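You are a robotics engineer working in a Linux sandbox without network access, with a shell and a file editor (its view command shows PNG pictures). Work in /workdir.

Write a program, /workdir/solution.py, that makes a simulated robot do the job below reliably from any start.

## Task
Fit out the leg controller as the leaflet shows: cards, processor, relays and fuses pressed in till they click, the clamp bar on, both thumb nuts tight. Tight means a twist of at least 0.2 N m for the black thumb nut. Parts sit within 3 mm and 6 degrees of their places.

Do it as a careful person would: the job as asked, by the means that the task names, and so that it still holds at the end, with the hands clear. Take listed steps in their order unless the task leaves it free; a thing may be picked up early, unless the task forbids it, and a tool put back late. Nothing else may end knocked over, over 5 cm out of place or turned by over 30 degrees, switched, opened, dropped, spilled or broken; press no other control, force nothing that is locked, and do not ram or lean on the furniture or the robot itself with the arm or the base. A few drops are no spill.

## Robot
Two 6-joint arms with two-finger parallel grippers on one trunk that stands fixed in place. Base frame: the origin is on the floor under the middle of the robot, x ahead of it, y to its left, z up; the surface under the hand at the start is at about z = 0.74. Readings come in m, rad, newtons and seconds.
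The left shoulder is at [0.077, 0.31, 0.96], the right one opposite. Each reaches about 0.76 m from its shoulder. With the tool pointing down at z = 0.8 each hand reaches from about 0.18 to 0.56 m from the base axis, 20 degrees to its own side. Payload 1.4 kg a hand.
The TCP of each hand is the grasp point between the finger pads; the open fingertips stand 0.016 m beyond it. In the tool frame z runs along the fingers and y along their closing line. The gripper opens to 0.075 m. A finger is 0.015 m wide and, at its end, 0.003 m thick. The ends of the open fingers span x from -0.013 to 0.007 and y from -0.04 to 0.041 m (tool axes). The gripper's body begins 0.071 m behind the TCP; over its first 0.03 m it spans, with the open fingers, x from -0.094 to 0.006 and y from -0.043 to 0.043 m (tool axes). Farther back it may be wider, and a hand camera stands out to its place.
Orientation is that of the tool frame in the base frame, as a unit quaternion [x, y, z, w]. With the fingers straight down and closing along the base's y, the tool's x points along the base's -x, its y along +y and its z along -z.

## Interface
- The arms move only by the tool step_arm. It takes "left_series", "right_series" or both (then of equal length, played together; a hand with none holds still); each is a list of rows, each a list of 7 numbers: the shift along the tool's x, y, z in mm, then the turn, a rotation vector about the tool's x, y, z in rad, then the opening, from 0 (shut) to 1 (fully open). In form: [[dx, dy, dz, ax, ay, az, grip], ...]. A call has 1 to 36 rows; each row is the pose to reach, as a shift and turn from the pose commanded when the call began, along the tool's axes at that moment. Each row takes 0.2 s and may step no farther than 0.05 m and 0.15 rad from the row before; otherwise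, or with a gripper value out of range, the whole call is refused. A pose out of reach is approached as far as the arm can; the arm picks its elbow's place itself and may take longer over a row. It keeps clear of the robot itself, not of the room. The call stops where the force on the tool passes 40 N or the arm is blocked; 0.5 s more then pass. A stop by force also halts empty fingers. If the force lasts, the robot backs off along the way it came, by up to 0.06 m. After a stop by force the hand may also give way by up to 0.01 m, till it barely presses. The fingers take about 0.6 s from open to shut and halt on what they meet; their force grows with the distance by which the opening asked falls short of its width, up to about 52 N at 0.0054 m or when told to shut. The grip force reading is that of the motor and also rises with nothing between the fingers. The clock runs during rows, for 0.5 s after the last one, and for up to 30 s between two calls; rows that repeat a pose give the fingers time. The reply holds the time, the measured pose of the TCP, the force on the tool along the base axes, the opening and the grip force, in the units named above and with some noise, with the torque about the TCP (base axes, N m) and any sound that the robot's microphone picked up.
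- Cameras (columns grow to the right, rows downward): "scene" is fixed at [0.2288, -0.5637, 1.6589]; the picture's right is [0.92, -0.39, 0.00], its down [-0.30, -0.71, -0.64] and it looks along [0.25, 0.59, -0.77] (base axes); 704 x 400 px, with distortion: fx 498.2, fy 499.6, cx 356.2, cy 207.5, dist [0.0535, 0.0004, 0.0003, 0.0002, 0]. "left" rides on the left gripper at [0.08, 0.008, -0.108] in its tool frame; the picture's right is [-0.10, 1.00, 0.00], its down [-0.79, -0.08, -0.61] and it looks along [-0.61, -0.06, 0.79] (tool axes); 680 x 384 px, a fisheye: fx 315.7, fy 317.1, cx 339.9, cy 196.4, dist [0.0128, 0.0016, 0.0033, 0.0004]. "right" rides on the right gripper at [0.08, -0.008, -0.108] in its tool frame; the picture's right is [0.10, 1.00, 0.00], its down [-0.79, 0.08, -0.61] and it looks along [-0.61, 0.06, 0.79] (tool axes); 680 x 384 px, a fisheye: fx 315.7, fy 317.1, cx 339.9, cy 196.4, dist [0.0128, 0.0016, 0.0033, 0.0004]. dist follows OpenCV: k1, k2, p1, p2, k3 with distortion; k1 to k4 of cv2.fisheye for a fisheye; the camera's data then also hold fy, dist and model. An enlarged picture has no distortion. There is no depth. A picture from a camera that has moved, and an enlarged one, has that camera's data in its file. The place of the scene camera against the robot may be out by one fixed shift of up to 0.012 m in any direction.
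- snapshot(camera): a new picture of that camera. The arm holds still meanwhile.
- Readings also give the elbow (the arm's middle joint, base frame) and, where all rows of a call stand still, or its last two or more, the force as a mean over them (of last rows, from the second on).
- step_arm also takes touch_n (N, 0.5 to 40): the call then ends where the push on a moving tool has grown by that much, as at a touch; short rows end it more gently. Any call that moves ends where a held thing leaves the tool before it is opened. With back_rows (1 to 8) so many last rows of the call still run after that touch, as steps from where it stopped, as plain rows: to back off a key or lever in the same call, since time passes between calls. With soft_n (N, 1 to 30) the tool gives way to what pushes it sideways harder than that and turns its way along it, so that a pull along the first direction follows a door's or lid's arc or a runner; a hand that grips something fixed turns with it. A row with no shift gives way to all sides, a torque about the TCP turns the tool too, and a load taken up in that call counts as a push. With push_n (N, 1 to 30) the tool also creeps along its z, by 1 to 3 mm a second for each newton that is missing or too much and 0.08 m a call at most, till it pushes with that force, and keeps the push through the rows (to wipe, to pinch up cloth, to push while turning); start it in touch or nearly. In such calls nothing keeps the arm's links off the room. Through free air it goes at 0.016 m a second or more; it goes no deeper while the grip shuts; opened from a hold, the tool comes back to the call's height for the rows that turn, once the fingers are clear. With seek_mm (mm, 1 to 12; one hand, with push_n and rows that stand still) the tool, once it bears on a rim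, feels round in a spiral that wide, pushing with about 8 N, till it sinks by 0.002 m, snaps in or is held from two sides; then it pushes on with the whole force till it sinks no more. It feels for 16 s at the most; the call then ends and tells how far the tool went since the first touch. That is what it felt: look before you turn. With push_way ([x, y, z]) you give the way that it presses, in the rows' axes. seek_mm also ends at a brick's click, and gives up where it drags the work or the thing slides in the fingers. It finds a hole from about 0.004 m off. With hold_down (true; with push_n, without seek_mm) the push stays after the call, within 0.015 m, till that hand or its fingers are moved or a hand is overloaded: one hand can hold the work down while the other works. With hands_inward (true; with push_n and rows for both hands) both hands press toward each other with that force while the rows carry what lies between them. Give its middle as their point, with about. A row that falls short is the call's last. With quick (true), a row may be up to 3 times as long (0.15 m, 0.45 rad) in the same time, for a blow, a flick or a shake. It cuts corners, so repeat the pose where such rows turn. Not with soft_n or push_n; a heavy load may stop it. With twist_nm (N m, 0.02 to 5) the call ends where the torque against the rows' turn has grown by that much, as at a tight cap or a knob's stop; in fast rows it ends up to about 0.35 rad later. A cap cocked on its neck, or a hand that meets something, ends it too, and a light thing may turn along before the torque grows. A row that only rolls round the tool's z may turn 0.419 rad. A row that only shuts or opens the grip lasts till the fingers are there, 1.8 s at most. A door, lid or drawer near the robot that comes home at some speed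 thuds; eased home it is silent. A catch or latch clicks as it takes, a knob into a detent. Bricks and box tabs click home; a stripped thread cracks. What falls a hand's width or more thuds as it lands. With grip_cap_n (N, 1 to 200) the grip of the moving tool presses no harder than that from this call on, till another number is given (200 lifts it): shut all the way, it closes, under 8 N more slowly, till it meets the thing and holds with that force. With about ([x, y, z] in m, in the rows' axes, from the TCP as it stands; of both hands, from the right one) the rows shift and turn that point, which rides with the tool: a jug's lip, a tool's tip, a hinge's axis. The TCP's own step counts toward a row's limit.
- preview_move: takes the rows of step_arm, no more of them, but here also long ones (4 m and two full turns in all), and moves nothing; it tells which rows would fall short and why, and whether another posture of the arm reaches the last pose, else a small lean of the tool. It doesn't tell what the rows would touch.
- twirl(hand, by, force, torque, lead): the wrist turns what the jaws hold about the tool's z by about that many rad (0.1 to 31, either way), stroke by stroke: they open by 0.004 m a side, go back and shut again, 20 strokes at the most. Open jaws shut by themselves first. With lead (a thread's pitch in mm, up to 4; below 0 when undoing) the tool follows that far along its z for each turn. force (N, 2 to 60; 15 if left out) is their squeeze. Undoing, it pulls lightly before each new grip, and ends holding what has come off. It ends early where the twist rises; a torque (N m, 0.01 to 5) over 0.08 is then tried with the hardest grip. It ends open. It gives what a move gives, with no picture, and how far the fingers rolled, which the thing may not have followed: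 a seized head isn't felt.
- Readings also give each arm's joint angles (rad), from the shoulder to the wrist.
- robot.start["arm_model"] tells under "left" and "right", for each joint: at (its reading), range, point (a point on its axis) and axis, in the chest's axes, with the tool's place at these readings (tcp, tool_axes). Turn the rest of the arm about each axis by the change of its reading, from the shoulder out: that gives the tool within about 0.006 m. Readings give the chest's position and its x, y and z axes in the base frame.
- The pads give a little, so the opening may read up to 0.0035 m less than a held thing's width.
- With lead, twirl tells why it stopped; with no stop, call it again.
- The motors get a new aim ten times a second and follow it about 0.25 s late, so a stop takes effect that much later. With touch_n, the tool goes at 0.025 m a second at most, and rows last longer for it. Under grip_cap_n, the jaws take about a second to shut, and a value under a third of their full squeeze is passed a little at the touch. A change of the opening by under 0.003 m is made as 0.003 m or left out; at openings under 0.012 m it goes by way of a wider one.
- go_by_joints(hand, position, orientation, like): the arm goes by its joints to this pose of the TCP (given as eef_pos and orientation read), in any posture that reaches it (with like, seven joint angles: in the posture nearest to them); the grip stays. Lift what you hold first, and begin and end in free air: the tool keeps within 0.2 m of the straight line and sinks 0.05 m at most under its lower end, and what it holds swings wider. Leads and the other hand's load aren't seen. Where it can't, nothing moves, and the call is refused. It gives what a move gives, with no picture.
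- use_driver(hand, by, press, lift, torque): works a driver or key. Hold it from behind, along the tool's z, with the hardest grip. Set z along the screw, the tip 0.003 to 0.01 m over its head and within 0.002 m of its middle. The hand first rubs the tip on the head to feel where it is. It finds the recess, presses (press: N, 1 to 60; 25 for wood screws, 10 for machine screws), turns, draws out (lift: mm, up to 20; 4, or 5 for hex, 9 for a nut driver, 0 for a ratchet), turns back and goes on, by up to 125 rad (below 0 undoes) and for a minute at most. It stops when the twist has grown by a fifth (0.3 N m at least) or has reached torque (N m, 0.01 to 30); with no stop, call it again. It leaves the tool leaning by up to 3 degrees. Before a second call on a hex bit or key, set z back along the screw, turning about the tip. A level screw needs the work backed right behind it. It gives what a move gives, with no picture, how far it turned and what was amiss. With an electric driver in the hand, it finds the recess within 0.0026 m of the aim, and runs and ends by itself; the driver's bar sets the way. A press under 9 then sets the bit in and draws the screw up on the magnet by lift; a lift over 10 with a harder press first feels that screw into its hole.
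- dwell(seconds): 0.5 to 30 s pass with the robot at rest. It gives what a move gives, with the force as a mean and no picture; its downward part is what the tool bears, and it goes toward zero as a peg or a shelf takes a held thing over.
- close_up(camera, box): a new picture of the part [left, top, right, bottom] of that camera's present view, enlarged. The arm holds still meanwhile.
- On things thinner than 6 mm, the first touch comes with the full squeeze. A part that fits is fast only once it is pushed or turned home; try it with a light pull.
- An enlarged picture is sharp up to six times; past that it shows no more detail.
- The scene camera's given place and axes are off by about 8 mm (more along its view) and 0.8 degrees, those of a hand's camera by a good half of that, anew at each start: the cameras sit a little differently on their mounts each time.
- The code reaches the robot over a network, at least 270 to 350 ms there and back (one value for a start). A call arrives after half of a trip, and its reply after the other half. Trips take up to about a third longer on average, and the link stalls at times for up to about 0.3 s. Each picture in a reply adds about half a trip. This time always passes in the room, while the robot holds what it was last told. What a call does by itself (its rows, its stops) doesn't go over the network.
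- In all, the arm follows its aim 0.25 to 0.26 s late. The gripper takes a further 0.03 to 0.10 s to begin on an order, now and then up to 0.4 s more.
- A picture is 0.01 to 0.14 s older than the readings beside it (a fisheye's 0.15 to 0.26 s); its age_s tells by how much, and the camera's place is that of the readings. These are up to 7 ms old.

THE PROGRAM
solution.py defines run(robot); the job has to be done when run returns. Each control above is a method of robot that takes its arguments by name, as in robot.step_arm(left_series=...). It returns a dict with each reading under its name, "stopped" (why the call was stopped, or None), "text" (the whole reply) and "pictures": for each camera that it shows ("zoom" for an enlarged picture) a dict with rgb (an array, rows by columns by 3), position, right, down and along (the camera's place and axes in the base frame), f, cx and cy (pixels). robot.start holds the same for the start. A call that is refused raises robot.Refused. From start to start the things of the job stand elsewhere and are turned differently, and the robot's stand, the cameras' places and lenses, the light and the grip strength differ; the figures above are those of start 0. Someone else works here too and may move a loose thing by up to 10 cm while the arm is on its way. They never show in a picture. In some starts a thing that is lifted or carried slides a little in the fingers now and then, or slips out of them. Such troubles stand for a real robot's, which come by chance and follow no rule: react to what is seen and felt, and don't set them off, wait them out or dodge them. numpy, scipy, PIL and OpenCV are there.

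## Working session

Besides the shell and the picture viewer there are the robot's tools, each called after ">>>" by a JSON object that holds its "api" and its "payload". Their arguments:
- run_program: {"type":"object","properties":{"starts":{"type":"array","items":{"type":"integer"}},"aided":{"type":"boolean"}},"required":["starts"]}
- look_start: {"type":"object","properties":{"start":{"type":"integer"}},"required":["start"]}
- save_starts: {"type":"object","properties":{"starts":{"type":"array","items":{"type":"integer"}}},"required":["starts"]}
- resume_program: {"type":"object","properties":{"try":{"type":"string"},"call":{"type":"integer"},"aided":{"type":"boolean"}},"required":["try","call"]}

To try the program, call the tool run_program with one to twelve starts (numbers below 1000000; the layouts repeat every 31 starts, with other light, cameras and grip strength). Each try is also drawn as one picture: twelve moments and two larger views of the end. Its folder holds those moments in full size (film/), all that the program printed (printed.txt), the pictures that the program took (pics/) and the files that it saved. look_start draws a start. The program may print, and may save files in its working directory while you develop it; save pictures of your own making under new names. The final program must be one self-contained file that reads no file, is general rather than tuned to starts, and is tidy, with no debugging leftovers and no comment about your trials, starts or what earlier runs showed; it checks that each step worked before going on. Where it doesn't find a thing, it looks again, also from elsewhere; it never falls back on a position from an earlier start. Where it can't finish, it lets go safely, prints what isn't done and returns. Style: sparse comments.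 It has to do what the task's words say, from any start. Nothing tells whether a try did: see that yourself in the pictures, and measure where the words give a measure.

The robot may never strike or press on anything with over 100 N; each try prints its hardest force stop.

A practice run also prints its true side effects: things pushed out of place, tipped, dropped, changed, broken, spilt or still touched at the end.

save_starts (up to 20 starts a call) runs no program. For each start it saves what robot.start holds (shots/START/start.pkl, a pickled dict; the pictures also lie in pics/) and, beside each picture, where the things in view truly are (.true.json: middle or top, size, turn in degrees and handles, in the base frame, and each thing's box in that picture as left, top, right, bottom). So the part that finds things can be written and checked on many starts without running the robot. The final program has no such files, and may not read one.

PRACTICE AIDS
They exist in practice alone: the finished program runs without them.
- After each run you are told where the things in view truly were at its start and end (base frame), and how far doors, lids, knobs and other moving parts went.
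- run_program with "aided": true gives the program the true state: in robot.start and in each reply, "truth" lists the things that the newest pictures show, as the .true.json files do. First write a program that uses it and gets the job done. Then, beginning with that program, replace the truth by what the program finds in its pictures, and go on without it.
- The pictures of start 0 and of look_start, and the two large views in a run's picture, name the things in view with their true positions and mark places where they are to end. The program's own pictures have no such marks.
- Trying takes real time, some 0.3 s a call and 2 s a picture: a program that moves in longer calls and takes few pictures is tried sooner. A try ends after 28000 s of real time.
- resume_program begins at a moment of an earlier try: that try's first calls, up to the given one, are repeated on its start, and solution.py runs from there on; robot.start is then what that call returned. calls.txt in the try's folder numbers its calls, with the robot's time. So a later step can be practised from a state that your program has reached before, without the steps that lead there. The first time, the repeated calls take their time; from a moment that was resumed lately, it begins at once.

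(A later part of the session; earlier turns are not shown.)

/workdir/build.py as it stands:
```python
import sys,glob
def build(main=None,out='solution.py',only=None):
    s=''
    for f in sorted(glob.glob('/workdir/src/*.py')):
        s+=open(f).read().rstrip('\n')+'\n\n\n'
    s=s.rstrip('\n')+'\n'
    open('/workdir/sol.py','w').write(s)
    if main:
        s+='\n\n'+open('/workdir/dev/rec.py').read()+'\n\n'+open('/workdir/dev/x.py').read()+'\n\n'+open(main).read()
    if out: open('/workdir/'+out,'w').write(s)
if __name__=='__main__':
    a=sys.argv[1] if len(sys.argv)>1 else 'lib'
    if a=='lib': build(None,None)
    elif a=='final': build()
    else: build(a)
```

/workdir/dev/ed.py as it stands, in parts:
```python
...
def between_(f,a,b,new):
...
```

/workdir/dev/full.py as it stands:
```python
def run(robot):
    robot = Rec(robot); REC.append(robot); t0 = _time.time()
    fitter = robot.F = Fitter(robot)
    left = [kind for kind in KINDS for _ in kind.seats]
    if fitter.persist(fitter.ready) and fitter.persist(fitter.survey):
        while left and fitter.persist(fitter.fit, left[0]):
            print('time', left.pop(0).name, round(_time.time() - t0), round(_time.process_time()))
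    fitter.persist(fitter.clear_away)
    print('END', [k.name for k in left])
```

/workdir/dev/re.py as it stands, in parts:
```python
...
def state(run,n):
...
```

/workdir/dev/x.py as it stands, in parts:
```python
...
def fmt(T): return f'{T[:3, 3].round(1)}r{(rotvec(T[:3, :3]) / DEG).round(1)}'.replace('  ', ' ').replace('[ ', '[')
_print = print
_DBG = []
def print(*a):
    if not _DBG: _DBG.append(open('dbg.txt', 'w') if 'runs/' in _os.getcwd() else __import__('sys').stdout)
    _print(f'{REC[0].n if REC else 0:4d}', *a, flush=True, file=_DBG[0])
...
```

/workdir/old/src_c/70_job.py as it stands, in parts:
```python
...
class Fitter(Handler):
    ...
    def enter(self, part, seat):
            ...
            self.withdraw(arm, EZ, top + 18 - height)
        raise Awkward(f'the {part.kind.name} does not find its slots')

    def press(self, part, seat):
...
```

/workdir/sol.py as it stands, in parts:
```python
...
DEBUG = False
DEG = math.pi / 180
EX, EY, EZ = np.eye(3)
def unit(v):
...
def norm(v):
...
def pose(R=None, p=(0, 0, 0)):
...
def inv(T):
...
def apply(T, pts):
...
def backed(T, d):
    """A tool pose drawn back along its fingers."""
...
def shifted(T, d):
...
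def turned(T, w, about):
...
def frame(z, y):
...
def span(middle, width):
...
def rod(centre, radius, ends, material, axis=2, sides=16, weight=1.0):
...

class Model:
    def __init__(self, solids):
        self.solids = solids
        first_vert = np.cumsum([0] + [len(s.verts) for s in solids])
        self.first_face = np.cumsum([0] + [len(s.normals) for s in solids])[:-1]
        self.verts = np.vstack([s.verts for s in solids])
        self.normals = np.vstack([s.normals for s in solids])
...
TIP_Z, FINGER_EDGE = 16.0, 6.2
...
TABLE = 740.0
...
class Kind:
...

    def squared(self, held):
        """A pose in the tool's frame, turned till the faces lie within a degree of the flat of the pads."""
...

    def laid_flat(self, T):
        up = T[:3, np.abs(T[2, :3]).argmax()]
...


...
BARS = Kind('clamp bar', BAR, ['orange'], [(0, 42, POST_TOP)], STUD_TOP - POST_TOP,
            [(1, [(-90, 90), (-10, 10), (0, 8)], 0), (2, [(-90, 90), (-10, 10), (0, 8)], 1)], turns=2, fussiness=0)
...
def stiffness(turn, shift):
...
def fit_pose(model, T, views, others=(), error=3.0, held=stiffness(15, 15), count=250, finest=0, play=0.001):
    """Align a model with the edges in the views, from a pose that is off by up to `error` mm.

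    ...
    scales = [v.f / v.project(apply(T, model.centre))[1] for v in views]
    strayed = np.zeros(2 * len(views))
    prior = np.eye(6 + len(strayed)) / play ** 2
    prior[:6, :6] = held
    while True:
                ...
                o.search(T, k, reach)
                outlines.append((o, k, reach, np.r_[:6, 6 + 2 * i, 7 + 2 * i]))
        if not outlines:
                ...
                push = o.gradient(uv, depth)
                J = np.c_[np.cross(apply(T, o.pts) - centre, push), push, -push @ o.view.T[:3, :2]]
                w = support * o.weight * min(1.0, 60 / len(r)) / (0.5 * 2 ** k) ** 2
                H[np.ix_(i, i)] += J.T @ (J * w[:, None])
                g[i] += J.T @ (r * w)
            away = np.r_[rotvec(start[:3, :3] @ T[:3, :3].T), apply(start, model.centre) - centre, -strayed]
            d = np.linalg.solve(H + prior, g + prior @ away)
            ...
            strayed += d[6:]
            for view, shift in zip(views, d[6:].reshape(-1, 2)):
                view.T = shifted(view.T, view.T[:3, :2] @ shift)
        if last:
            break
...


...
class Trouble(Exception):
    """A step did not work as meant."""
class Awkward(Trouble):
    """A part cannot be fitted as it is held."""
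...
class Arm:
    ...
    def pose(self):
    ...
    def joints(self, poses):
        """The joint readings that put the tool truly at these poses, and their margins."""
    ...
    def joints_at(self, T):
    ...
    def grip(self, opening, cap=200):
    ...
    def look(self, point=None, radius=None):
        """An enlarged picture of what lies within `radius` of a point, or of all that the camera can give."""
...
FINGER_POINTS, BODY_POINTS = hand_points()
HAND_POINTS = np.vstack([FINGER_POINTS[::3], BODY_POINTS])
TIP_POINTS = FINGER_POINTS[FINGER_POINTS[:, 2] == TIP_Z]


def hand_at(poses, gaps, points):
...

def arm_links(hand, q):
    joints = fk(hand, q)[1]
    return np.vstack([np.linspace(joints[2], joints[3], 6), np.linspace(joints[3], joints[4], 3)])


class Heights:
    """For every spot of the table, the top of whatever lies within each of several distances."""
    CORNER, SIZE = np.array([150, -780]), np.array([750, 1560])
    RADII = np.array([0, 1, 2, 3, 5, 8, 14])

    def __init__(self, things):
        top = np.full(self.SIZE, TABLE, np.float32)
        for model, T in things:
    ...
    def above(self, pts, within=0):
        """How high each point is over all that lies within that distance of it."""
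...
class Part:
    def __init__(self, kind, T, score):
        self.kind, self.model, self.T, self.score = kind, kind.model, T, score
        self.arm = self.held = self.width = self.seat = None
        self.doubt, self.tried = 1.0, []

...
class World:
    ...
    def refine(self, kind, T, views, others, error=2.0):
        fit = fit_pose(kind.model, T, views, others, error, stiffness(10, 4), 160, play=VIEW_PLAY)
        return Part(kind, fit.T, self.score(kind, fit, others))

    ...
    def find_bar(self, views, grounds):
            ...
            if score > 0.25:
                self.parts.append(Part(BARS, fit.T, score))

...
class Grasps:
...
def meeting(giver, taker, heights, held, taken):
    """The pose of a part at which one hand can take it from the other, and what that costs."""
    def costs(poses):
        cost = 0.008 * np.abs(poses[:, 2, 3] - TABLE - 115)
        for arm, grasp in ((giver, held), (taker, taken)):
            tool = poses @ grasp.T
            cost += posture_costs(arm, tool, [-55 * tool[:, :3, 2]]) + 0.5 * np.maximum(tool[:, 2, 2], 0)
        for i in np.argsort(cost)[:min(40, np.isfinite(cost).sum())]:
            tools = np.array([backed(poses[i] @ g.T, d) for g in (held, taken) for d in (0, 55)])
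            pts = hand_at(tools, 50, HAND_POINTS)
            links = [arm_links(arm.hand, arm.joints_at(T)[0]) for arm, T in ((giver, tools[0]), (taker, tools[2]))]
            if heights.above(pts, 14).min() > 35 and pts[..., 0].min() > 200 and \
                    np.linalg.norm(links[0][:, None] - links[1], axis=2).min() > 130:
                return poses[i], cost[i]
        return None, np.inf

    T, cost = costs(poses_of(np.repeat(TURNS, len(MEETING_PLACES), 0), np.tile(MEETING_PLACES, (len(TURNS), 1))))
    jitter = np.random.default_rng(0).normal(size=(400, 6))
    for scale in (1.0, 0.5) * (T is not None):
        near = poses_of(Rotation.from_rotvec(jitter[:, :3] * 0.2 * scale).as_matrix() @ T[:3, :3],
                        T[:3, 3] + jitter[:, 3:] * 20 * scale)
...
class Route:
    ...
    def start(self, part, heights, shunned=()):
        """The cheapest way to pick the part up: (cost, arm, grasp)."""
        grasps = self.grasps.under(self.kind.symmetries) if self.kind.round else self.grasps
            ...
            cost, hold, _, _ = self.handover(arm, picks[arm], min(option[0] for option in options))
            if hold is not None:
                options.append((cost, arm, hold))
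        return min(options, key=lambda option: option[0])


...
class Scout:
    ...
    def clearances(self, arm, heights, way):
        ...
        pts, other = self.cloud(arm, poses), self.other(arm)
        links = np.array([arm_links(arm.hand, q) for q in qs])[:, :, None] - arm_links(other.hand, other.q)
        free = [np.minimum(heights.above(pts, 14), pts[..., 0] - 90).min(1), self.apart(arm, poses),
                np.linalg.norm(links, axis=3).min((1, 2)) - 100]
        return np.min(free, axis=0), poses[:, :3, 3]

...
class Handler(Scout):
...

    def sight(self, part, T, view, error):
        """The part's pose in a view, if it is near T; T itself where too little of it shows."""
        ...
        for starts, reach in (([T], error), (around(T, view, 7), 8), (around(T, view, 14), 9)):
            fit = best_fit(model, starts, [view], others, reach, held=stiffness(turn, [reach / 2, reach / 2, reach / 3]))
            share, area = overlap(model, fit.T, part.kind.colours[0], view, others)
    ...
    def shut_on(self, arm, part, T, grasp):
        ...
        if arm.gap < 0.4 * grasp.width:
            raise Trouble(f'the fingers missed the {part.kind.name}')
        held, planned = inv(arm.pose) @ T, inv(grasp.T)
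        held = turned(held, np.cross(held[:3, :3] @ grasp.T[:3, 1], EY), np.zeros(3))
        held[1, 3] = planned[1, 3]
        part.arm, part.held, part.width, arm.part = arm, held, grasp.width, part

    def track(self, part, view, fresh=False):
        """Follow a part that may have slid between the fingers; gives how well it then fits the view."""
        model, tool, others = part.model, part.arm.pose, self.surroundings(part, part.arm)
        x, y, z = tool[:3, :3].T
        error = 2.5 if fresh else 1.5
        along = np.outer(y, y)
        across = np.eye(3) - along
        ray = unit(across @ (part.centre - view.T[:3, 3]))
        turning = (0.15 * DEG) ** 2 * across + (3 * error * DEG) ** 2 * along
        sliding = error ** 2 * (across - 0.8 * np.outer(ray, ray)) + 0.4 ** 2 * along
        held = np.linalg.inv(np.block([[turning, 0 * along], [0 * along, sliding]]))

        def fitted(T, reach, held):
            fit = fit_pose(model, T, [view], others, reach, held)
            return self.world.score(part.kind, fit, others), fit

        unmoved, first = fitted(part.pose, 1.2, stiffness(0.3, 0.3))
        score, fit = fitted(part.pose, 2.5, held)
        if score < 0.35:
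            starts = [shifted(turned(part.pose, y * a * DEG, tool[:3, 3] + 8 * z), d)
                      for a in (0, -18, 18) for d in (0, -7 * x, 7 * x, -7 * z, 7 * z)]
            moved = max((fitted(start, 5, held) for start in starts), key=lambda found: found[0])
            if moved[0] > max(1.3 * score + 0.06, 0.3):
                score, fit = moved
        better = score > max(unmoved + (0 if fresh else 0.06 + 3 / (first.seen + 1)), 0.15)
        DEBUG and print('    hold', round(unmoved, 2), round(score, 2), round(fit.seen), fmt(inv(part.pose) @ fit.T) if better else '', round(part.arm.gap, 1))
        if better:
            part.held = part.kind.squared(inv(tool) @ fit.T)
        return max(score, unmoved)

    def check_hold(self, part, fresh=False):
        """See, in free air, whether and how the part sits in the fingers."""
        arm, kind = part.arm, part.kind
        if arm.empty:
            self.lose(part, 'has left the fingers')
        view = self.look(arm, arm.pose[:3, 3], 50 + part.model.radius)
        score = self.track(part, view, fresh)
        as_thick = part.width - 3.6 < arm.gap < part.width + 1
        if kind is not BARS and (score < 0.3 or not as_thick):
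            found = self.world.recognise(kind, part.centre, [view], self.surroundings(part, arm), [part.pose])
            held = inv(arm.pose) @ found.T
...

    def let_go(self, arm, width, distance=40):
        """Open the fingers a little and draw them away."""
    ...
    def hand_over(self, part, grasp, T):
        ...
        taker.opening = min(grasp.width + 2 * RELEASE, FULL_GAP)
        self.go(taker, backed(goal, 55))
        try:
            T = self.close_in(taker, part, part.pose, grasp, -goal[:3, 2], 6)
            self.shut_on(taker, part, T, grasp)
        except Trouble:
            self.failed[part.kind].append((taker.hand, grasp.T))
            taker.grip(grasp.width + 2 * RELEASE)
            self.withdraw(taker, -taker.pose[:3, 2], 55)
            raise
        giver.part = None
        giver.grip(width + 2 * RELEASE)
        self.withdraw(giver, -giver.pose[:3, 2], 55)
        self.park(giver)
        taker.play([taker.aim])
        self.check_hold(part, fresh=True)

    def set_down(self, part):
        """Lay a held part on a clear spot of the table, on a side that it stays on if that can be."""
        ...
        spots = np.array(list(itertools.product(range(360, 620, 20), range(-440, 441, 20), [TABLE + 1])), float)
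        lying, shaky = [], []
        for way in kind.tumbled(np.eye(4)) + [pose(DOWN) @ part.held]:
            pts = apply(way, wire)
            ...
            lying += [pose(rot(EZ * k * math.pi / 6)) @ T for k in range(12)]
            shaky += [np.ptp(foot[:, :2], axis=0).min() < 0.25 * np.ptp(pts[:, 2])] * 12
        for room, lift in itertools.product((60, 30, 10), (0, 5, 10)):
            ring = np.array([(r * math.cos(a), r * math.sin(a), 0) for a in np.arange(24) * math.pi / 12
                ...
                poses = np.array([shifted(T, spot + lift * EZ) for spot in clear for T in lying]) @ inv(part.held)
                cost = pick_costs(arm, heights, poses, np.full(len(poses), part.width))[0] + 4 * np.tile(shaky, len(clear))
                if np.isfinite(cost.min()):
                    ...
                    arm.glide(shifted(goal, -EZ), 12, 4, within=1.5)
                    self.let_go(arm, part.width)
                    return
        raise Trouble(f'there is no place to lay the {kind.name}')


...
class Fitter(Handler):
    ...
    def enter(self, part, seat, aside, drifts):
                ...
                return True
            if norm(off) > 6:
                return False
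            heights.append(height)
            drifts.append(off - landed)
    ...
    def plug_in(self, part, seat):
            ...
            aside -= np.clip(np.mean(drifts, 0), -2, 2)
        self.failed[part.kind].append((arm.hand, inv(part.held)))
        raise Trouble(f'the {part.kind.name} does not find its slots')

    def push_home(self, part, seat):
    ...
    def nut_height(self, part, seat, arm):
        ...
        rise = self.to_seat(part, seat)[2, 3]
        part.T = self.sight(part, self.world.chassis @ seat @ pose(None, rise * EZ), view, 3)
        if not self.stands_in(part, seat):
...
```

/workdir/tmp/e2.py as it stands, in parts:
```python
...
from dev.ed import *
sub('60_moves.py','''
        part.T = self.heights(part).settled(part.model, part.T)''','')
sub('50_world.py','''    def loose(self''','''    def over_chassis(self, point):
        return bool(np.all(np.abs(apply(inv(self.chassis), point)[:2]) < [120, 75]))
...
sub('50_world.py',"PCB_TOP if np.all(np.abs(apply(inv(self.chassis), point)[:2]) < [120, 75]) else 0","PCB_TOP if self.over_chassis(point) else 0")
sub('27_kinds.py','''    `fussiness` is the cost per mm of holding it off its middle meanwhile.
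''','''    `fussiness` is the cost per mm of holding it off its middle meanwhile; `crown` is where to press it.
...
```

```bash
cd /workdir; cp -r src old/src_054; grep -n "def nut_model" -A8 src/25_things.py; cat > dev/e1.py <<'E'
from dev.ed import *
# 1 arms apart
sub('45_space','''    return np.vstack([np.linspace(joints[2], joints[3], 6), np.linspace(joints[3], joints[4], 3)])
''','''    return np.vstack([np.linspace(joints[2], joints[3], 6), np.linspace(joints[3], joints[4], 3)])


def arms_apart(links, hand, other_links, other_hand):
    """The play between two forearms, and between each of them and the other's hand; all are given as points."""
    def least(a, b):
        return np.linalg.norm(a[..., None, :] - b[..., None, :, :], axis=-1).min((-1, -2))

    return np.min([least(links, other_links) - 175, least(hand, other_links) - 98, least(links, other_hand) - 98], axis=0)
''')
sub('55_grasps','''        for i in np.argsort(cost)[:min(40, np.isfinite(cost).sum())]:
            tools = np.array([backed(poses[i] @ g.T, d) for g in (held, taken) for d in (0, 55)])
            pts = hand_at(tools, 50, HAND_POINTS)
            links = [arm_links(arm.hand, arm.joints_at(T)[0]) for arm, T in ((giver, tools[0]), (taker, tools[2]))]
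            if heights.above(pts, 14).min() > 35 and pts[..., 0].min() > 200 and \\
                    np.linalg.norm(links[0][:, None] - links[1], axis=2).min() > 130:
                return poses[i], cost[i]
''','''        for i in np.argsort(cost)[:min(60, np.isfinite(cost).sum())]:
            tools = np.array([backed(poses[i] @ g.T, d) for g in (held, taken) for d in (0, 55)])
            pts = hand_at(tools, 50, HAND_POINTS)
            if heights.above(pts, 14).min() > 35 and pts[..., 0].min() > 200:
                links = np.array([arm_links(arm.hand, arm.joints_at(T)[0])
                                  for arm, T in zip((giver, giver, taker, taker), tools)])
                if arms_apart(links[[0, 0, 1]], pts[[0, 0, 1]], links[[2, 3, 2]], pts[[2, 3, 2]]).min() > 23:
                    return poses[i], cost[i]
''')
sub('60_moves','''        links = np.array([arm_links(arm.hand, q) for q in qs])[:, :, None] - arm_links(other.hand, other.q)
        free = [np.minimum(heights.above(pts, 14), pts[..., 0] - 90).min(1), self.apart(arm, poses),
                np.linalg.norm(links, axis=3).min((1, 2)) - 100]
''','''        links = np.array([arm_links(arm.hand, q) for q in qs])
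        free = [np.minimum(heights.above(pts, 14), pts[..., 0] - 90).min(1), self.apart(arm, poses),
                arms_apart(links, pts, arm_links(other.hand, other.q), self.cloud(other, other.pose[None]))]
''')
# 2 handover
sub('65_hands','''        self.go(taker, backed(goal, 55))
        try:
            T = self.close_in(taker, part, part.pose, grasp, -goal[:3, 2], 6)
            self.shut_on(taker, part, T, grasp)
        except Trouble:
            self.failed[part.kind].append((taker.hand, grasp.T))
            taker.grip(grasp.width + 2 * RELEASE)
            self.withdraw(taker, -taker.pose[:3, 2], 55)
            raise
        giver.part = None
''','''        self.failed[part.kind].append((taker.hand, grasp.T))
        self.go(taker, backed(goal, 55))
        try:
            T = self.close_in(taker, part, part.pose, grasp, -goal[:3, 2], 6)
            self.shut_on(taker, part, T, grasp)
        except Trouble:
            taker.grip(grasp.width + 2 * RELEASE)
            self.withdraw(taker, -taker.pose[:3, 2], 55)
            raise
        self.failed[part.kind].pop()
        giver.part = None
''')
sub('65_hands','''            raise Trouble(f'the fingers missed the {part.kind.name}')
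''','''            raise Trouble(f'the fingers missed the {part.kind.name}')
        if part.arm and arm.gap > grasp.width + 0.4:
            raise Trouble(f'the fingers do not lie flat on the {part.kind.name}')
''')
# 3 track
between_('27_kinds','    def squared(self, held):','    def laid_flat','''    def skew(self, held):
        """The turn that lays the faces flat on the pads, for a pose in the tool's frame."""
        face = held[:3, np.abs(held[1, :3]).argmax()]
        return np.cross(face, EY) * np.sign(face[1]) * (not self.round)

    def squared(self, held, within=0.0):
        """That pose, turned till its skew is no more than a degree, or than `within`."""
        skew = self.skew(held)
        return turned(held, skew * max(1 - max(within, DEG) / (norm(skew) + 1e-9), 0), apply(held, self.model.centre))

''')
between_('65_hands','    def track(self, part, view, fresh=False):','    def let_go','''    def track(self, part, view, fresh=False):
        """Follow a part that may have slid between the fingers; gives how well it then fits the view."""
        kind, tool, others = part.kind, part.arm.pose, self.surroundings(part, part.arm)
        x, y, z = tool[:3, :3].T
        error = 2.5 if fresh else 1.5
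        along = np.outer(y, y)
        across = np.eye(3) - along
        ray = unit(across @ (part.centre - view.T[:3, 3]))
        sliding = error ** 2 * (across - 0.8 * np.outer(ray, ray)) + 0.4 ** 2 * along

        def loosely(turn):
            turning = (0.15 * DEG) ** 2 * across + (turn * DEG) ** 2 * along
            return np.linalg.inv(np.block([[turning, 0 * along], [0 * along, sliding]]))

        def fitted(T, reach, held):
            fit = fit_pose(part.model, T, [view], others, reach, held)
            return self.world.score(kind, fit, others), fit

        unmoved, first = fitted(part.pose, 1.2, stiffness(0.3, 0.3))
        score, fit = fitted(part.pose, 2.5, loosely(0.4))
        moved = fitted(part.pose, 2.5, loosely(3 * error))
        if moved[0] > score + 0.035:
            score, fit = moved
        if score < 0.35:
            starts = [shifted(turned(part.pose, y * a * DEG, tool[:3, 3] + 8 * z), d)
                      for a in (0, -18, 18) for d in (0, -7 * x, 7 * x, -7 * z, 7 * z)]
            moved = max((fitted(start, 5, loosely(3 * error)) for start in starts), key=lambda found: found[0])
            if moved[0] > max(1.3 * score + 0.06, 0.3):
                score, fit = moved
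        better = score > max(unmoved + (0 if fresh else 0.06 + 3 / (first.seen + 1)), 0.15)
        DEBUG and print('    hold', round(unmoved, 2), round(score, 2), round(fit.seen), fmt(inv(part.pose) @ fit.T) if better else '', round(part.arm.gap, 1))
        if better:
            part.held = kind.squared(inv(tool) @ fit.T, norm(kind.skew(part.held)))
        return max(score, unmoved)

    def check_hold(self, part, fresh=False):
        """See, in free air, whether and how the part sits in the fingers."""
        arm, kind, world = part.arm, part.kind, self.world
        if arm.empty:
            self.lose(part, 'has left the fingers')
        view = self.look(arm, arm.pose[:3, 3], 50 + part.model.radius)
        score = self.track(part, view, fresh)
        as_thick = part.width - 3.6 < arm.gap < part.width + 0.4
        if kind is not BARS and (not as_thick or fresh and score < 0.42):
            others = self.surroundings(part, arm)
            found = world.recognise(kind, part.centre, [view], others, [part.pose])
            held = inv(arm.pose) @ found.T
            if found.score > max(1.3 * score + 0.08, 0.42 if as_thick else 0.25) and norm(kind.skew(held)) < 0.25 and \\
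                    found.support > world.refine(kind, part.pose, [view], others).support:
                DEBUG and print('    rehold', round(found.score, 2), fmt(inv(part.pose) @ found.T))
                square = fit_pose(part.model, arm.pose @ kind.squared(held), [view], others, 1.2, stiffness(0.3, 1))
                fits = world.score(kind, square, others) > 0.8 * found.score
                part.held, score = inv(arm.pose) @ square.T if fits else held, found.score
        if not as_thick:
            part.width = arm.gap + 1
            if score < 0.25:
                raise Awkward(f'the {kind.name} sits askew in the fingers')

''')
sub('50_world','''    def __init__(self, kind, T, score):
        self.kind, self.model, self.T, self.score = kind, kind.model, T, score
''','''    def __init__(self, kind, fit, score):
        self.kind, self.model, self.T = kind, kind.model, fit.T
        self.score, self.support = score, fit.quality * fit.seen
''')
sub('50_world','return Part(kind, fit.T, self.score(kind, fit, others))','return Part(kind, fit, self.score(kind, fit, others))')
sub('50_world','Part(BARS, fit.T, score)','Part(BARS, fit, score)')
# 4 enter
sub('70_job','''            if norm(off) > 6:
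                return False
''','''            if height < -6:
                raise Awkward(f'the {kind.name} is not held as it seemed')
            if norm(off) > 6:
                return False
''')
sub('70_job','''        self.failed[part.kind].append((arm.hand, inv(part.held)))
        raise Trouble(f'the {part.kind.name} does not find its slots')
''','''        raise Awkward(f'the {part.kind.name} does not find its slots')
''')
# 5 depth nuisance
sub('20_model','''class Model:
    def __init__(self, solids):
        self.solids = solids
''','''class Model:
    """A thing made of solids; `rough` is the share by which its outline may look larger or smaller than theirs."""

    def __init__(self, solids, rough=0.0):
        self.solids, self.rough = solids, rough
''')
sub('30_vision','''    strayed = np.zeros(2 * len(views))
    prior = np.eye(6 + len(strayed)) / play ** 2
''','''    ways = [np.c_[v.T[:3, :2], unit(apply(T, model.centre) - v.T[:3, 3])] for v in views]
    strayed = np.zeros(3 * len(views))
    plays = np.ravel([(play, play, 0.001 + model.rough * v.f / s) for v, s in zip(views, scales)])
    prior = np.diag(np.r_[np.zeros(6), plays ** -2])
''')
sub('30_vision','outlines.append((o, k, reach, np.r_[:6, 6 + 2 * i, 7 + 2 * i]))','outlines.append((o, k, reach, i))')
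sub('30_vision','''push, -push @ o.view.T[:3, :2]]
''','''push, -push @ ways[i]]
''')
sub('30_vision','''                H[np.ix_(i, i)] += J.T @ (J * w[:, None])
                g[i] += J.T @ (r * w)
''','''                some = np.r_[:6, 6 + 3 * i:9 + 3 * i]
                H[np.ix_(some, some)] += J.T @ (J * w[:, None])
                g[some] += J.T @ (r * w)
''')
sub('30_vision','''            for view, shift in zip(views, d[6:].reshape(-1, 2)):
                view.T = shifted(view.T, view.T[:3, :2] @ shift)
''','''            for view, way, shift in zip(views, ways, d[6:].reshape(-1, 3)):
                view.T = shifted(view.T, way @ shift)
''')
sub('65_hands','def sight(self, part, T, view, error):','def sight(self, part, T, view, error, play=(0.5, 0.5, 0.33)):')
sub('65_hands','held=stiffness(turn, [reach / 2, reach / 2, reach / 3]))','held=stiffness(turn, reach * np.array(play)))')
sub('70_job','pose(None, rise * EZ), view, 3)','pose(None, rise * EZ), view, 3, (0.2, 0.2, 1))')
# 6 fallback
sub('55_grasps','''        """The cheapest way to pick the part up: (cost, arm, grasp)."""''','''        """The cheapest way to pick the part up: (cost, arm, grasp); at worst, one only to lay it down elsewhere."""''')
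sub('55_grasps','''            if hold is not None:
                options.append((cost, arm, hold))
''','''            if hold is not None:
                options.append((cost, arm, hold))
        options += [(100 + holds.cost[0], arm, holds[0]) for arm, holds in picks.items() if len(holds)]
''')
sub('65_hands','''        lying, shaky = [], []
''','''        lying, costs = [], []
''')
sub('65_hands','''            shaky += [np.ptp(foot[:, :2], axis=0).min() < 0.25 * np.ptp(pts[:, 2])] * 12
''','''            shaky = np.ptp(foot[:, :2], axis=0).min() < 0.25 * np.ptp(pts[:, 2])
            costs += [4 * shaky + (way[2, 2] < 0.9)] * 12
''')
sub('65_hands','+ 4 * np.tile(shaky, len(clear))','+ np.tile(costs, len(clear))')
sub('65_hands','''                    self.let_go(arm, part.width)
                    return
''','''                    self.let_go(arm, part.width)
                    part.tried = []
                    return
''')
E
python3 -m dev.e1
```

```text
122:def nut_model():
123-    return Model([rod((0, 0), 12.6, (5, 14), 'dark', sides=20), rod((0, 0), (12.6, 12), (14, 15), 'dark', sides=20),
124-                  rod((0, 0), 7.3, (0, 5), 'gold'),
125-                  rod((0, 0), 3.2, span(15, 0.04), 'slot', sides=12), rod((0, 0), 3.6, span(0, 0.04), 'slot', sides=12)])
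126-
127-
128-CHASSIS, CARD_BOARD, FUSE_BOARD = chassis_model(), card_board_model(), fuse_board_model()
129-CARD, PROCESSOR, RELAY, BAR, NUT = card_model(), processor_model(), relay_model(), bar_model(), nut_model()
130-FUSES = {colour: fuse_model(colour) for colour in FUSE_COLOURS}
```

```bash
cd /workdir; cat > dev/e1.py <<'E'
from dev.ed import *
sub('25_things','''rod((0, 0), 3.6, span(0, 0.04), 'slot', sides=12)])''','''rod((0, 0), 3.6, span(0, 0.04), 'slot', sides=12)],
                 rough=0.025)''')
E
python3 -m dev.e1; python3 build.py dev/full.py; cat dev/re.py dev/off.py dev/sm; grep -n "Part(" src/*; export OMP_NUM_THREADS=1 OPENBLAS_NUM_THREADS=1; grep -n "bring" runs/054_start16/dbg.txt | cut -c1-200 | head -30
```

```text
from dev.vis import *
import sol,glob,io,pickle
exec(open('/workdir/dev/rec.py').read().replace("class Rec:","class Rec:"),sol.__dict__); exec(open('/workdir/dev/x.py').read(),sol.__dict__)
class Replay:
    def __init__(s,run,n):
        s.L=[e for e in load(run,False) if e[1]!='note']; s.n=n; s.start=s.L[0][3]
    def __getattr__(s,name):
        def call(**k):
            s.n+=1; e=s.L[s.n]; assert e[0]==s.n and e[1]==name,(s.n,e[1],name)
            for p in e[3].get('pictures',{}).values(): rgb(p)
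            return e[3]
        return call
def runname(p): return glob.glob(f'/workdir/runs/{p}')[0].split('/')[-1]
def state(run,n):
    r=Replay(run,n); d=sol.restore(r,(glob.glob(f'/workdir/runs/{run}/ck{n}.pk')+[f'/workdir/runs/{run}/st/{n}.pk'])[0]); sol.REC[:]=[r]; return r,d
fmt=sol.fmt
from dev.vis import *
import time,glob
class Fake:
    def __init__(s,run):
        s.L=[e for e in load(run,False) if e[1]!='note']; s.start=s.L[0][3]; s.i=1
    def nextpic(s):
        j=s.i
        while j<len(s.L) and s.L[j][1]!='close_up': j+=1
        return j
    def step_arm(s,**k):
        return s.L[s.nextpic()-1][3]
    def close_up(s,**k):
        j=s.nextpic(); s.i=j+1; r=s.L[j][3]; rgb(r['pictures']['zoom']); return r
def truth_of(run):
    T={}
    for n,name,k,r in load(run,False):
        for t in r.get('truth') or []: T[(t['name'],tuple(np.round(np.array(t['centre'])*100)))]=t
    return list(T.values())
def survey(run):
    R=Fake(run); W=World(); views=[]; arms={h:Arm(R,h,W.estimate) for h in HANDS}
    for h in HANDS:
        a=arms[h]; a.calibrate()
        for k in range(7):
            a.play([a.aim]); v=a.look(); W.take_bearings(v); views.append(v)
            if a.settled:
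                for m in (CARD_BOARD,FUSE_BOARD):
                    if m not in W.estimate.found: W.find_mark(m,v)
    W.estimate.fix(CHASSIS); W.review(views); W.find_leaflet(views)
    return W,views,arms
ERR=[]
KEY={'motor card':'purple motor card','processor':'processor','relay':'power relay','clamp bar':'clamp bar','thumb nut':'thumb nut'}
def compare(W,truth,verbose=True):
    out=[];bad=0
    tc=[x for x in truth if 'chassis' in x['name']][0]; G=W.chassis@inv(pose(rot(EZ*tc['yaw']*DEG),[tc['centre'][0]*1000,tc['centre'][1]*1000,TABLE]))
    for k in KINDS:
        key=KEY.get(k.name,k.name.replace(' ',' blade '))
        ts=[t for t in truth if key in t['name']]; ps=[p for p in W.parts if p.kind is k]
        for t in ts:
            c=apply(G,np.array(t['centre'])*1000)
            p=min(ps,key=lambda p:norm(p.centre-c),default=None)
            if p is None or norm(p.centre-c)>15: out.append(f'MISS({k.name}@{c.round()})'); bad+=1; continue
            ps.remove(p); tl=math.acos(np.clip(p.T[2,2],-1,1))/DEG
            if k is BARS: tl=min(tl,180-tl)
            dy=wrap(yaw_of(p.T)-t['yaw']*DEG)/DEG
            if len(k.symmetries)>1: dy=(dy+90)%180-90
            if k.round or t['tilt']>45: dy=0
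            ERR.append(p.centre-c); e=norm(p.centre-c); w=abs(tl-t['tilt'])>10 or abs(dy)>10; bad+=w
            out.append(f'{k.name[:3]}:{p.score:.2f}/{e:.0f}'+(f'WRONG({tl:.0f} vs {t["tilt"]},{dy:.0f})' if w else ''))
        for p in ps: out.append(f'FALSE({k.name}@{p.centre.round()} {p.score:.2f})'); bad+=1
    return ' '.join(out),bad
if __name__=='__main__':
    runs=[r.split('/')[-1] for a in sys.argv[2:] for r in sorted(glob.glob(f'runs/{a}*'))]
    sol.DEBUG=sys.argv[1]=='v'
    for run in runs:
        t=time.time(); W,views,arms=survey(run); t1=time.time(); truth=truth_of(run)
        s=run+' '
        for m,key in ((CHASSIS,'chassis'),(CARD_BOARD,'card board'),(FUSE_BOARD,'relay board')):
            tt=[x for x in truth if key in x['name']]
            if m not in W.estimate.found: s+=f'NO {key} '
            elif tt:
                T=W.estimate.place(m); s+=f"{(T[:2,3]-np.array(tt[0]['centre'][:2])*1000).round()}/{wrap(yaw_of(T)-tt[0]['yaw']*DEG)/DEG:.1f} "
        print(s,[T[:3,3].round() for _,T in W.fixtures],[getattr(a,'white',None) for a in arms.values()],round(t1-t,1))
        if sys.argv[1]!='m':
            W.find_parts(views,*BENCH); print('  ',compare(W,truth)[0],round(time.time()-t1,1),np.median(ERR,0),np.std(ERR,0)); ERR.clear()
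            if sys.argv[1]=='v': mont([draw(v,W.things()) for v in views if v is not views[5] and v is not views[12]],'tmp/a.png',4,.75)
#!/bin/bash
# dev/sm RUNNUMBER : troubles and milestones
for d in /workdir/runs/$1_start*; do echo "== ${d##*/}: $(grep ' time ' $d/dbg.txt | awk '{printf "%s ", $1}') $(grep ' time ' $d/dbg.txt | tail -1 | awk '{print $(NF-1)"s"}')"; grep -e TROUBLE -e END -e Giving -e 'Error' -e twists $d/dbg.txt | grep -v 'twists.*\[[^]]*$' | awk '!/twists/ || / 0\.[3-9]/' | sed 's/  */ /g' | cut -c1-150 | head -${2:-14}; done
src/50_world.py:195:        return Part(kind, fit, self.score(kind, fit, others))
src/50_world.py:251:                self.parts.append(Part(BARS, fit, score))
22:  52   bring left 2.0 2.0 False
42:  90   bring left 2.3 2.3 False
63: 128   bring left 0.9 0.9 False
84: 165   bring left 0.7 0.7 False
105: 204   bring right inf 12.1 ('[0. -6.2 -7.6]r[-23.5 23.5 87.8]', '[395. -82.6 854.5]r[49.1 88.9 -94.2]')
113: 221   bring left inf 7.5 ('[6.8 4. 21. ]r[166.3  0. -68.9]', '[457.3 -106.8 855. ]r[59.1 -94.1 125.7]')
123: 238   bring right 4.0 4.0 False
145: 278   bring right inf 3.6 ('[0. -3.8 26.7]r[-119.3 119.3  15.7]', '[484.9 77.4 855. ]r[-68.9 -74.3 122.3]')
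153: 286   bring right inf 3.6 ('[0. -3.8 26.7]r[-119.3 119.3  15.7]', '[484.9 77.4 855. ]r[-68.9 -74.3 122.3]')
161: 295   bring right inf 3.6 ('[0. -3.8 26.7]r[-119.3 119.3  15.7]', '[484.9 77.4 855. ]r[-68.9 -74.3 122.3]')
170: 305   bring right inf 3.6 ('[0. -3.8 26.7]r[-119.3 119.3  15.7]', '[484.9 77.4 855. ]r[-68.9 -74.3 122.3]')
178: 314   bring right inf 3.6 ('[0. -3.8 26.7]r[-119.3 119.3  15.7]', '[484.9 77.4 855. ]r[-68.9 -74.3 122.3]')
185: 322   bring right inf 3.6 ('[0. -3.8 26.7]r[-119.3 119.3  15.7]', '[484.9 77.4 855. ]r[-68.9 -74.3 122.3]')
192: 330   bring right inf 3.6 ('[0. -3.8 26.7]r[-119.3 119.3  15.7]', '[484.9 77.4 855. ]r[-68.9 -74.3 122.3]')
209: 366   bring right inf 3.6 ('[1.5 0. 29.6]r[178.5  0. -23.5]', '[390.8 -121.7 855.1]r[-56.1 -24.1 26.8]')
216: 383   bring left 0.3 0.3 False
237: 425   bring right inf 3.4 ('[0.  3.8 26.7]r[119.3 119.3 -15.7]', '[399.1 -20.2 855.9]r[-17.7 -51.3 -46.9]')
244: 442   bring left 0.3 0.3 False
265: 484   bring right inf 4.5 ('[-6. 0. 20.]r[180.  0.  0.]', '[450. 117.9 855.1]r[-21.4 -63.9 -110.1]')
273: 503   bring left 1.0 1.0 False
293: 543   bring right inf 3.8 ('[0. 3. 25.]r[127.3 127.3 -0. ]', '[344.4 85.2 855. ]r[-53.8 45.8 69.7]')
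300: 562   bring left 0.4 0.4 False
320: 600   bring right inf 4.0 ('[-0. 0. 23.]r[0. 180.  0.]', '[350.8 94.5 854.6]r[-43.2 41.8 51.7]')
322: 602   bring right inf 4.9 ('[3.1 0. 21.9]r[0. 165.  0.]', '[408.8 12.3 869.6]r[-45.8 36.1 17. ]')
330: 619   bring left 0.9 0.9 False
372: 725   bring left 3.3 3.3 False
412: 833   bring left 5.2 5.2 False
452: 938   bring left 7.7 7.7 False
487:1020   bring right inf 4.1 ('[0. -3.3 22.9]r[-119.3 119.3  15.7]', '[344.4 -111.1 854.7]r[-30.7 -3.8 -78.2]')
494:1039   bring left 0.4 0.4 False
```

```bash
cd /workdir; export OMP_NUM_THREADS=1 OPENBLAS_NUM_THREADS=1; cat > dev/hb.py <<'E'
from dev.re import *
import re as RE
sol.DEBUG=False
for f in sorted(glob.glob(f'runs/{sys.argv[1]}/dbg.txt')):
    run=f.split('/')[1]; out=[]; t=time.time()
    for l in open(f):
        w=l.split()
        if len(w)>4 and w[1]=='bring' and w[5]!='False':
            n=int(w[0])-1
            if not glob.glob(f'runs/{run}/st/{n}.pk'): continue
            r,d=state(run,n); F=d['F']; part=next((a.part for a in F.arms if a.part),None)
            if part is None: continue
            route=F.route(part,F.free_seats(part.kind)); T=inv(part.held)
            hold=Grasps(T[None],*np.array([[part.width],[0],[0],[0]]))
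            c=route.handover(part.arm,hold,np.inf)[0]
            out.append(f'{w[4]}>{c:.1f}')
    print(run,' '.join(out),round(time.time()-t),flush=True)
E
(python3 -m dev.hb '054_start1*' > tmp/o1 2>&1 &  python3 -m dev.hb '054_start[27]*' > tmp/o2 2>&1; wait); cat tmp/o1 tmp/o2
```

```text
Traceback (most recent call last):
  File "/workdir/dev/hb.py", line 5, in <module>
    run=f.split('/')[1]; out=[]; t=time.time()
                                   ^^^^
NameError: name 'time' is not defined. Did you forget to import 'time'?
Traceback (most recent call last):
  File "/workdir/dev/hb.py", line 5, in <module>
    run=f.split('/')[1]; out=[]; t=time.time()
                                   ^^^^
NameError: name 'time' is not defined. Did you forget to import 'time'?
```

```bash
cd /workdir; export OMP_NUM_THREADS=1 OPENBLAS_NUM_THREADS=1; sed -i 's/^import re as RE/import time/' dev/hb.py
(python3 -m dev.hb '054_start1*' > tmp/o1 2>&1 &  python3 -m dev.hb '054_start[27]*' > tmp/o2 2>&1; wait); cat tmp/o1 tmp/o2
```

```text
054_start11 5.6>5.5 4.6>4.1 3.7>3.7 4.5>5.4 7.3>6.5 8.1>7.9 7.1>7.1 8
054_start13 7.9>7.9 4.6>4.6 3.3>11.8 4.6>4.6 4.0>4.0 3.9>3.9 5.8>5.8 8.1>8.1 7
054_start15 7.2>7.2 3.5>3.5 4.0>3.9 5.7>5.9 7.4>8.4 9.0>8.8 10.3>10.3 18.9>10.3 13.1>13.2 6.5>10.1 3.4>3.8 8
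054_start16 12.1>12.0 7.5>7.5 3.6>4.2 3.6>9.7 3.6>9.7 3.6>9.7 3.6>9.7 3.6>9.7 3.6>9.7 3.6>3.6 3.4>3.4 4.5>4.5 3.8>3.7 4.0>4.0 4.9>4.0 4.1>15.9 18
054_start17 3.5>3.5 3.3>3.3 3.4>3.4 3.6>3.6 3.6>3.6 3.6>3.6 3.9>3.9 4
054_start19 4.1>4.1 6.7>6.9 5.8>8.9 4.3>4.3 5.4>4.5 3
054_start21 4.1>4.1 9.8>9.9 4.7>4.7 9.5>9.5 3.8>4.2 3.6>16.0 4.3>4.4 9
054_start22 5.2>5.2 4.0>inf 4.6>4.6 4.0>4.0 4.6>4.6 3.8>3.7 3.6>3.6 6
054_start23 4.5>4.4 7.3>11.9 6.7>17.7 4.1>4.1 4.6>4.3 4.1>3.9 4.0>4.0 5.0>13.8 5.0>13.8 5.0>13.8 5.0>13.8 6.1>14.1 5.2>5.2 19
054_start24 3.9>inf 3.8>3.7 4.8>5.1 5.9>5.9 10.0>10.4 9.0>9.0 5
054_start25 7.7>7.7 5.8>5.3 6.9>6.9 4.0>4.0 5.5>5.5 3.6>3.6 5
054_start7 6.2>6.2 3.3>12.8 3.8>inf 6.1>6.8 8.9>inf 5.4>5.3 7.6>7.6 8
```

```bash
cd /workdir; export OMP_NUM_THREADS=1 OPENBLAS_NUM_THREADS=1; cat > dev/e1.py <<'E'
from dev.ed import *
between_('45_space','def arm_links(hand, q):','class Heights','''def arm_links(hand, qs):
    """Points along the forearm and the wrist, for each set of joint angles."""
    base, shoulder, elbow, wrist = qs.T[:4, :, None]
    radial = np.cos(base) * EX + np.sin(base) * EY
    pts = [ARM_BASE[hand] + SHOULDER * radial]
    for length, a, n in ((UPPER, shoulder, 1), (FORE, shoulder + elbow - ELBOW_BEND, 5),
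                         (WRIST, shoulder + elbow + wrist, 2)):
        pts += list(np.linspace(pts[-1], pts[-1] + length * (radial * np.sin(a) + EZ * np.cos(a)), n + 1)[1:])
    return np.stack(pts[1:], 1)


def nearness(a, b):
    return np.linalg.norm(a[:, :, None] - b[:, None], axis=3).min((1, 2))


def arms_apart(links, hands, other_links, other_hands):
    """The play between two forearms, and between each of them and the other's hand; all are given as points."""
    return np.min([nearness(links, other_links) - FOREARM_ROOM, nearness(hands, other_links) - 98,
                   nearness(links, other_hands) - 98], axis=0)


''')
sub('45_space','''TIP_POINTS = FINGER_POINTS[FINGER_POINTS[:, 2] == TIP_Z]
''','''TIP_POINTS = FINGER_POINTS[FINGER_POINTS[:, 2] == TIP_Z]
FOREARM_ROOM = 175.0
''')
between_('55_grasps','''    def costs(poses):
        cost = 0.008''','''    T, cost = costs(poses_of(np.repeat''','''    def costs(poses):
        cost = 0.008 * np.abs(poses[:, 2, 3] - TABLE - 115)
        for arm, grasp in ((giver, held), (taker, taken)):
            tool = poses @ grasp.T
            cost += posture_costs(arm, tool, [-55 * tool[:, :3, 2]]) + 0.5 * np.maximum(tool[:, 2, 2], 0)
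        poses, cost = poses[np.isfinite(cost)], cost[np.isfinite(cost)]
        tools = np.array([poses @ backed(grasp.T, d) for grasp in (held, taken) for d in (0, 55)])
        links = np.array([arm_links(arm.hand, arm.joints(T)[0]) for arm, T in zip((giver, giver, taker, taker), tools)])
        giving, taking = [0, 0, 1], [2, 3, 2]
        roomy = np.min([nearness(links[a], links[b]) for a, b in zip(giving, taking)], axis=0) > FOREARM_ROOM + 23
        for i in sorted(np.flatnonzero(roomy), key=cost.__getitem__)[:60]:
            pts = hand_at(tools[:, i], 50, HAND_POINTS)
            if heights.above(pts, 14).min() > 35 and pts[..., 0].min() > 200 and \\
                    arms_apart(links[giving, i], pts[giving], links[taking, i], pts[taking]).min() > 23:
                return poses[i], cost[i]
        return None, np.inf

''')
sub('60_moves','''        links = np.array([arm_links(arm.hand, q) for q in qs])
''','''        theirs = arm_links(other.hand, other.q[None]), self.cloud(other, other.pose[None])
''')
sub('60_moves','''arms_apart(links, pts, arm_links(other.hand, other.q), self.cloud(other, other.pose[None]))]''','''arms_apart(arm_links(arm.hand, qs), pts, *theirs)]''')
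E
python3 -m dev.e1; python3 build.py dev/full.py; grep -n "def backed" -A3 src/10_geom.py
(python3 -m dev.hb '054_start1*' > tmp/o1 2>&1 &  python3 -m dev.hb '054_start[27]*' > tmp/o2 2>&1; wait); cat tmp/o1 tmp/o2
```

```text
65:def backed(T, d):
66-    """A tool pose drawn back along its fingers."""
67-    return T @ pose(None, [0, 0, -d])
68-
054_start11 5.6>5.5 4.6>4.1 3.7>3.7 4.5>5.4 7.3>6.5 8.1>7.9 7.1>7.1 8
054_start13 7.9>7.9 4.6>4.6 3.3>11.8 4.6>4.6 4.0>4.0 3.9>3.9 5.8>5.8 8.1>8.1 7
054_start15 7.2>7.2 3.5>3.5 4.0>3.9 5.7>5.9 7.4>8.4 9.0>8.8 10.3>10.3 18.9>10.3 13.1>13.2 6.5>10.1 3.4>3.8 8
054_start16 12.1>12.0 7.5>7.5 3.6>4.2 3.6>9.7 3.6>9.7 3.6>9.7 3.6>9.7 3.6>9.7 3.6>9.7 3.6>3.6 3.4>3.4 4.5>4.5 3.8>3.7 4.0>4.0 4.9>4.0 4.1>15.9 21
054_start17 3.5>3.5 3.3>3.3 3.4>3.4 3.6>3.6 3.6>3.6 3.6>3.6 3.9>3.9 5
054_start19 4.1>4.1 6.7>6.9 5.8>8.9 4.3>4.3 5.4>4.5 4
054_start21 4.1>4.1 9.8>9.9 4.7>4.7 9.5>9.5 3.8>4.2 3.6>16.0 4.3>4.4 10
054_start22 5.2>5.2 4.0>inf 4.6>4.7 4.0>4.0 4.6>4.6 3.8>3.7 3.6>3.6 7
054_start23 4.5>4.4 7.3>11.9 6.7>17.7 4.1>4.1 4.6>4.3 4.1>3.9 4.0>4.0 5.0>13.8 5.0>13.8 5.0>13.8 5.0>13.8 6.1>14.1 5.2>5.2 20
054_start24 3.9>inf 3.8>3.7 4.8>5.1 5.9>5.9 10.0>10.4 9.0>9.0 6
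054_start25 7.7>7.7 5.8>5.3 6.9>6.9 4.0>4.0 5.5>5.5 3.6>3.6 5
054_start7 6.2>6.2 3.3>12.8 3.8>inf 6.1>6.8 8.9>inf 5.4>5.3 7.6>7.6 8
```

```bash
cd /workdir; export OMP_NUM_THREADS=1 OPENBLAS_NUM_THREADS=1; cat dev/w3.py; echo ----; cat dev/w4.py; echo ----; cat dev/w2.py
```

```text
from dev.re import *
def geo(r):
    out={}
    for h in HANDS:
        T=sol.rpose(r,h); q=ik(h,T)[0]; P=fk(h,q)[1]
        out[h]=dict(T=T,q=q,P=P,upper=np.linspace(P[1],P[2],14),fore=np.linspace(P[2],P[3],14),wrist=np.linspace(P[3],P[4],5),
                    hand=hand_at(T[None],r[h+'_finger_gap']*1000,BODY_POINTS)[0])
    return out
for a in sys.argv[1:]:
    run,n=a.split(':'); L=[e for e in load(run,False) if e[1]!='note']; r=L[int(n)][3]
    g=geo(r); s=[]
    for a_ in ('upper','fore','wrist','hand'):
        for b in ('upper','fore','wrist','hand'):
            D=np.linalg.norm(g['left'][a_][:,None]-g['right'][b],axis=2); i,j=np.unravel_index(D.argmin(),D.shape)
            s.append((round(D.min()),a_,b,(BODY_POINTS[i,:3].round() if a_=='hand' else i),(BODY_POINTS[j,:3].round() if b=='hand' else j)))
    print(a); [print('  ',x) for x in sorted(s,key=lambda x:x[0])[:4]]
    for h in HANDS: print('  ',h,g[h]['q'].round(2),fmt(g[h]['T']),g[h]['P'][2:5].round().tolist(), r[h+'_elbow'])
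----
from dev.re import *
def geo(r):
    out={}
    for h in HANDS:
        T=sol.rpose(r,h); q=ik(h,T)[0]; P=fk(h,q)[1]
        out[h]=dict(T=T,q=q,P=P,fore=np.linspace(P[2],P[3],14),wrist=np.linspace(P[3],P[4],5),
                    hand=hand_at(T[None],r[h+'_finger_gap']*1000,BODY_POINTS)[0])
    return out
rows=[]
for run in sorted(glob.glob('/workdir/runs/054*')+glob.glob('/workdir/runs/04[2-5]*')):
    run=run.split('/')[-1]; cur=None
    if not glob.glob(f'/workdir/runs/{run}/log.pk'): continue
    for n,name,k,r in load(run,False):
        if name=='note' or 'left_eef_pos' not in r or 'right_eef_pos' not in r: continue
        if norm(np.array(r['left_eef_pos'])-r['right_eef_pos'])>0.3:
            if cur: rows.append(cur); cur=None
            continue
        g=geo(r); D=lambda a,b: min(np.linalg.norm(g['left'][a][:,None]-g['right'][b],axis=2).min(),np.linalg.norm(g['right'][a][:,None]-g['left'][b],axis=2).min())
        v=np.array([D('hand','fore'),D('hand','wrist'),D('wrist','wrist'),D('fore','wrist')]); bad='other arm' in r['text'] or 'leant' in r['text']
        cur=[run,n,v,bad] if cur is None else [run,cur[1],np.minimum(cur[2],v),cur[3] or bad]
print(len(rows))
for x in sorted(rows,key=lambda x:x[2][:2].min())[:34]: print(x[0],x[1],x[2].round(),x[3])
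print([ (x[0],x[1],x[2].round()) for x in rows if x[3]])
print(np.percentile([x[2][:2].min() for x in rows],[10,25,50,75]))
----
# all events where arms met / leant
from dev.re import *
import re as _re
def geo(r):
    out={}
    for h in HANDS:
        T=sol.rpose(r,h); q=ik(h,T)[0]; P=fk(h,q)[1]
        out[h]=dict(T=T,q=q,upper=np.linspace(P[1],P[2],14),fore=np.linspace(P[2],P[3],14),wrist=np.linspace(P[3],P[4],5),
                    hand=hand_at(T[None],r[h+'_finger_gap']*1000,BODY_POINTS)[0])
    return out
for run in sorted(glob.glob('/workdir/runs/'+sys.argv[1])):
    run=run.split('/')[-1]
    for n,name,k,r in load(run,False):
        t=r.get('text','')
        if name!='note' and ('other arm' in t or 'leant' in t or 'itself' in t):
            g=geo(r); s=''
            for a in ('upper','fore','wrist','hand'):
                for b in ('upper','fore','wrist','hand'):
                    d=np.linalg.norm(g['left'][a][:,None]-g['right'][b],axis=2).min()
                    if d<(110 if 'hand' not in (a,b) else 70 if a!=b else 30): s+=f' L{a}-R{b} {d:.0f}'
            print(run,n,name,'|'.join(x.strip()[-75:] for x in _re.split(r'\||\n',t) if 'other arm' in x or 'leant' in x or 'itself' in x),s)
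```

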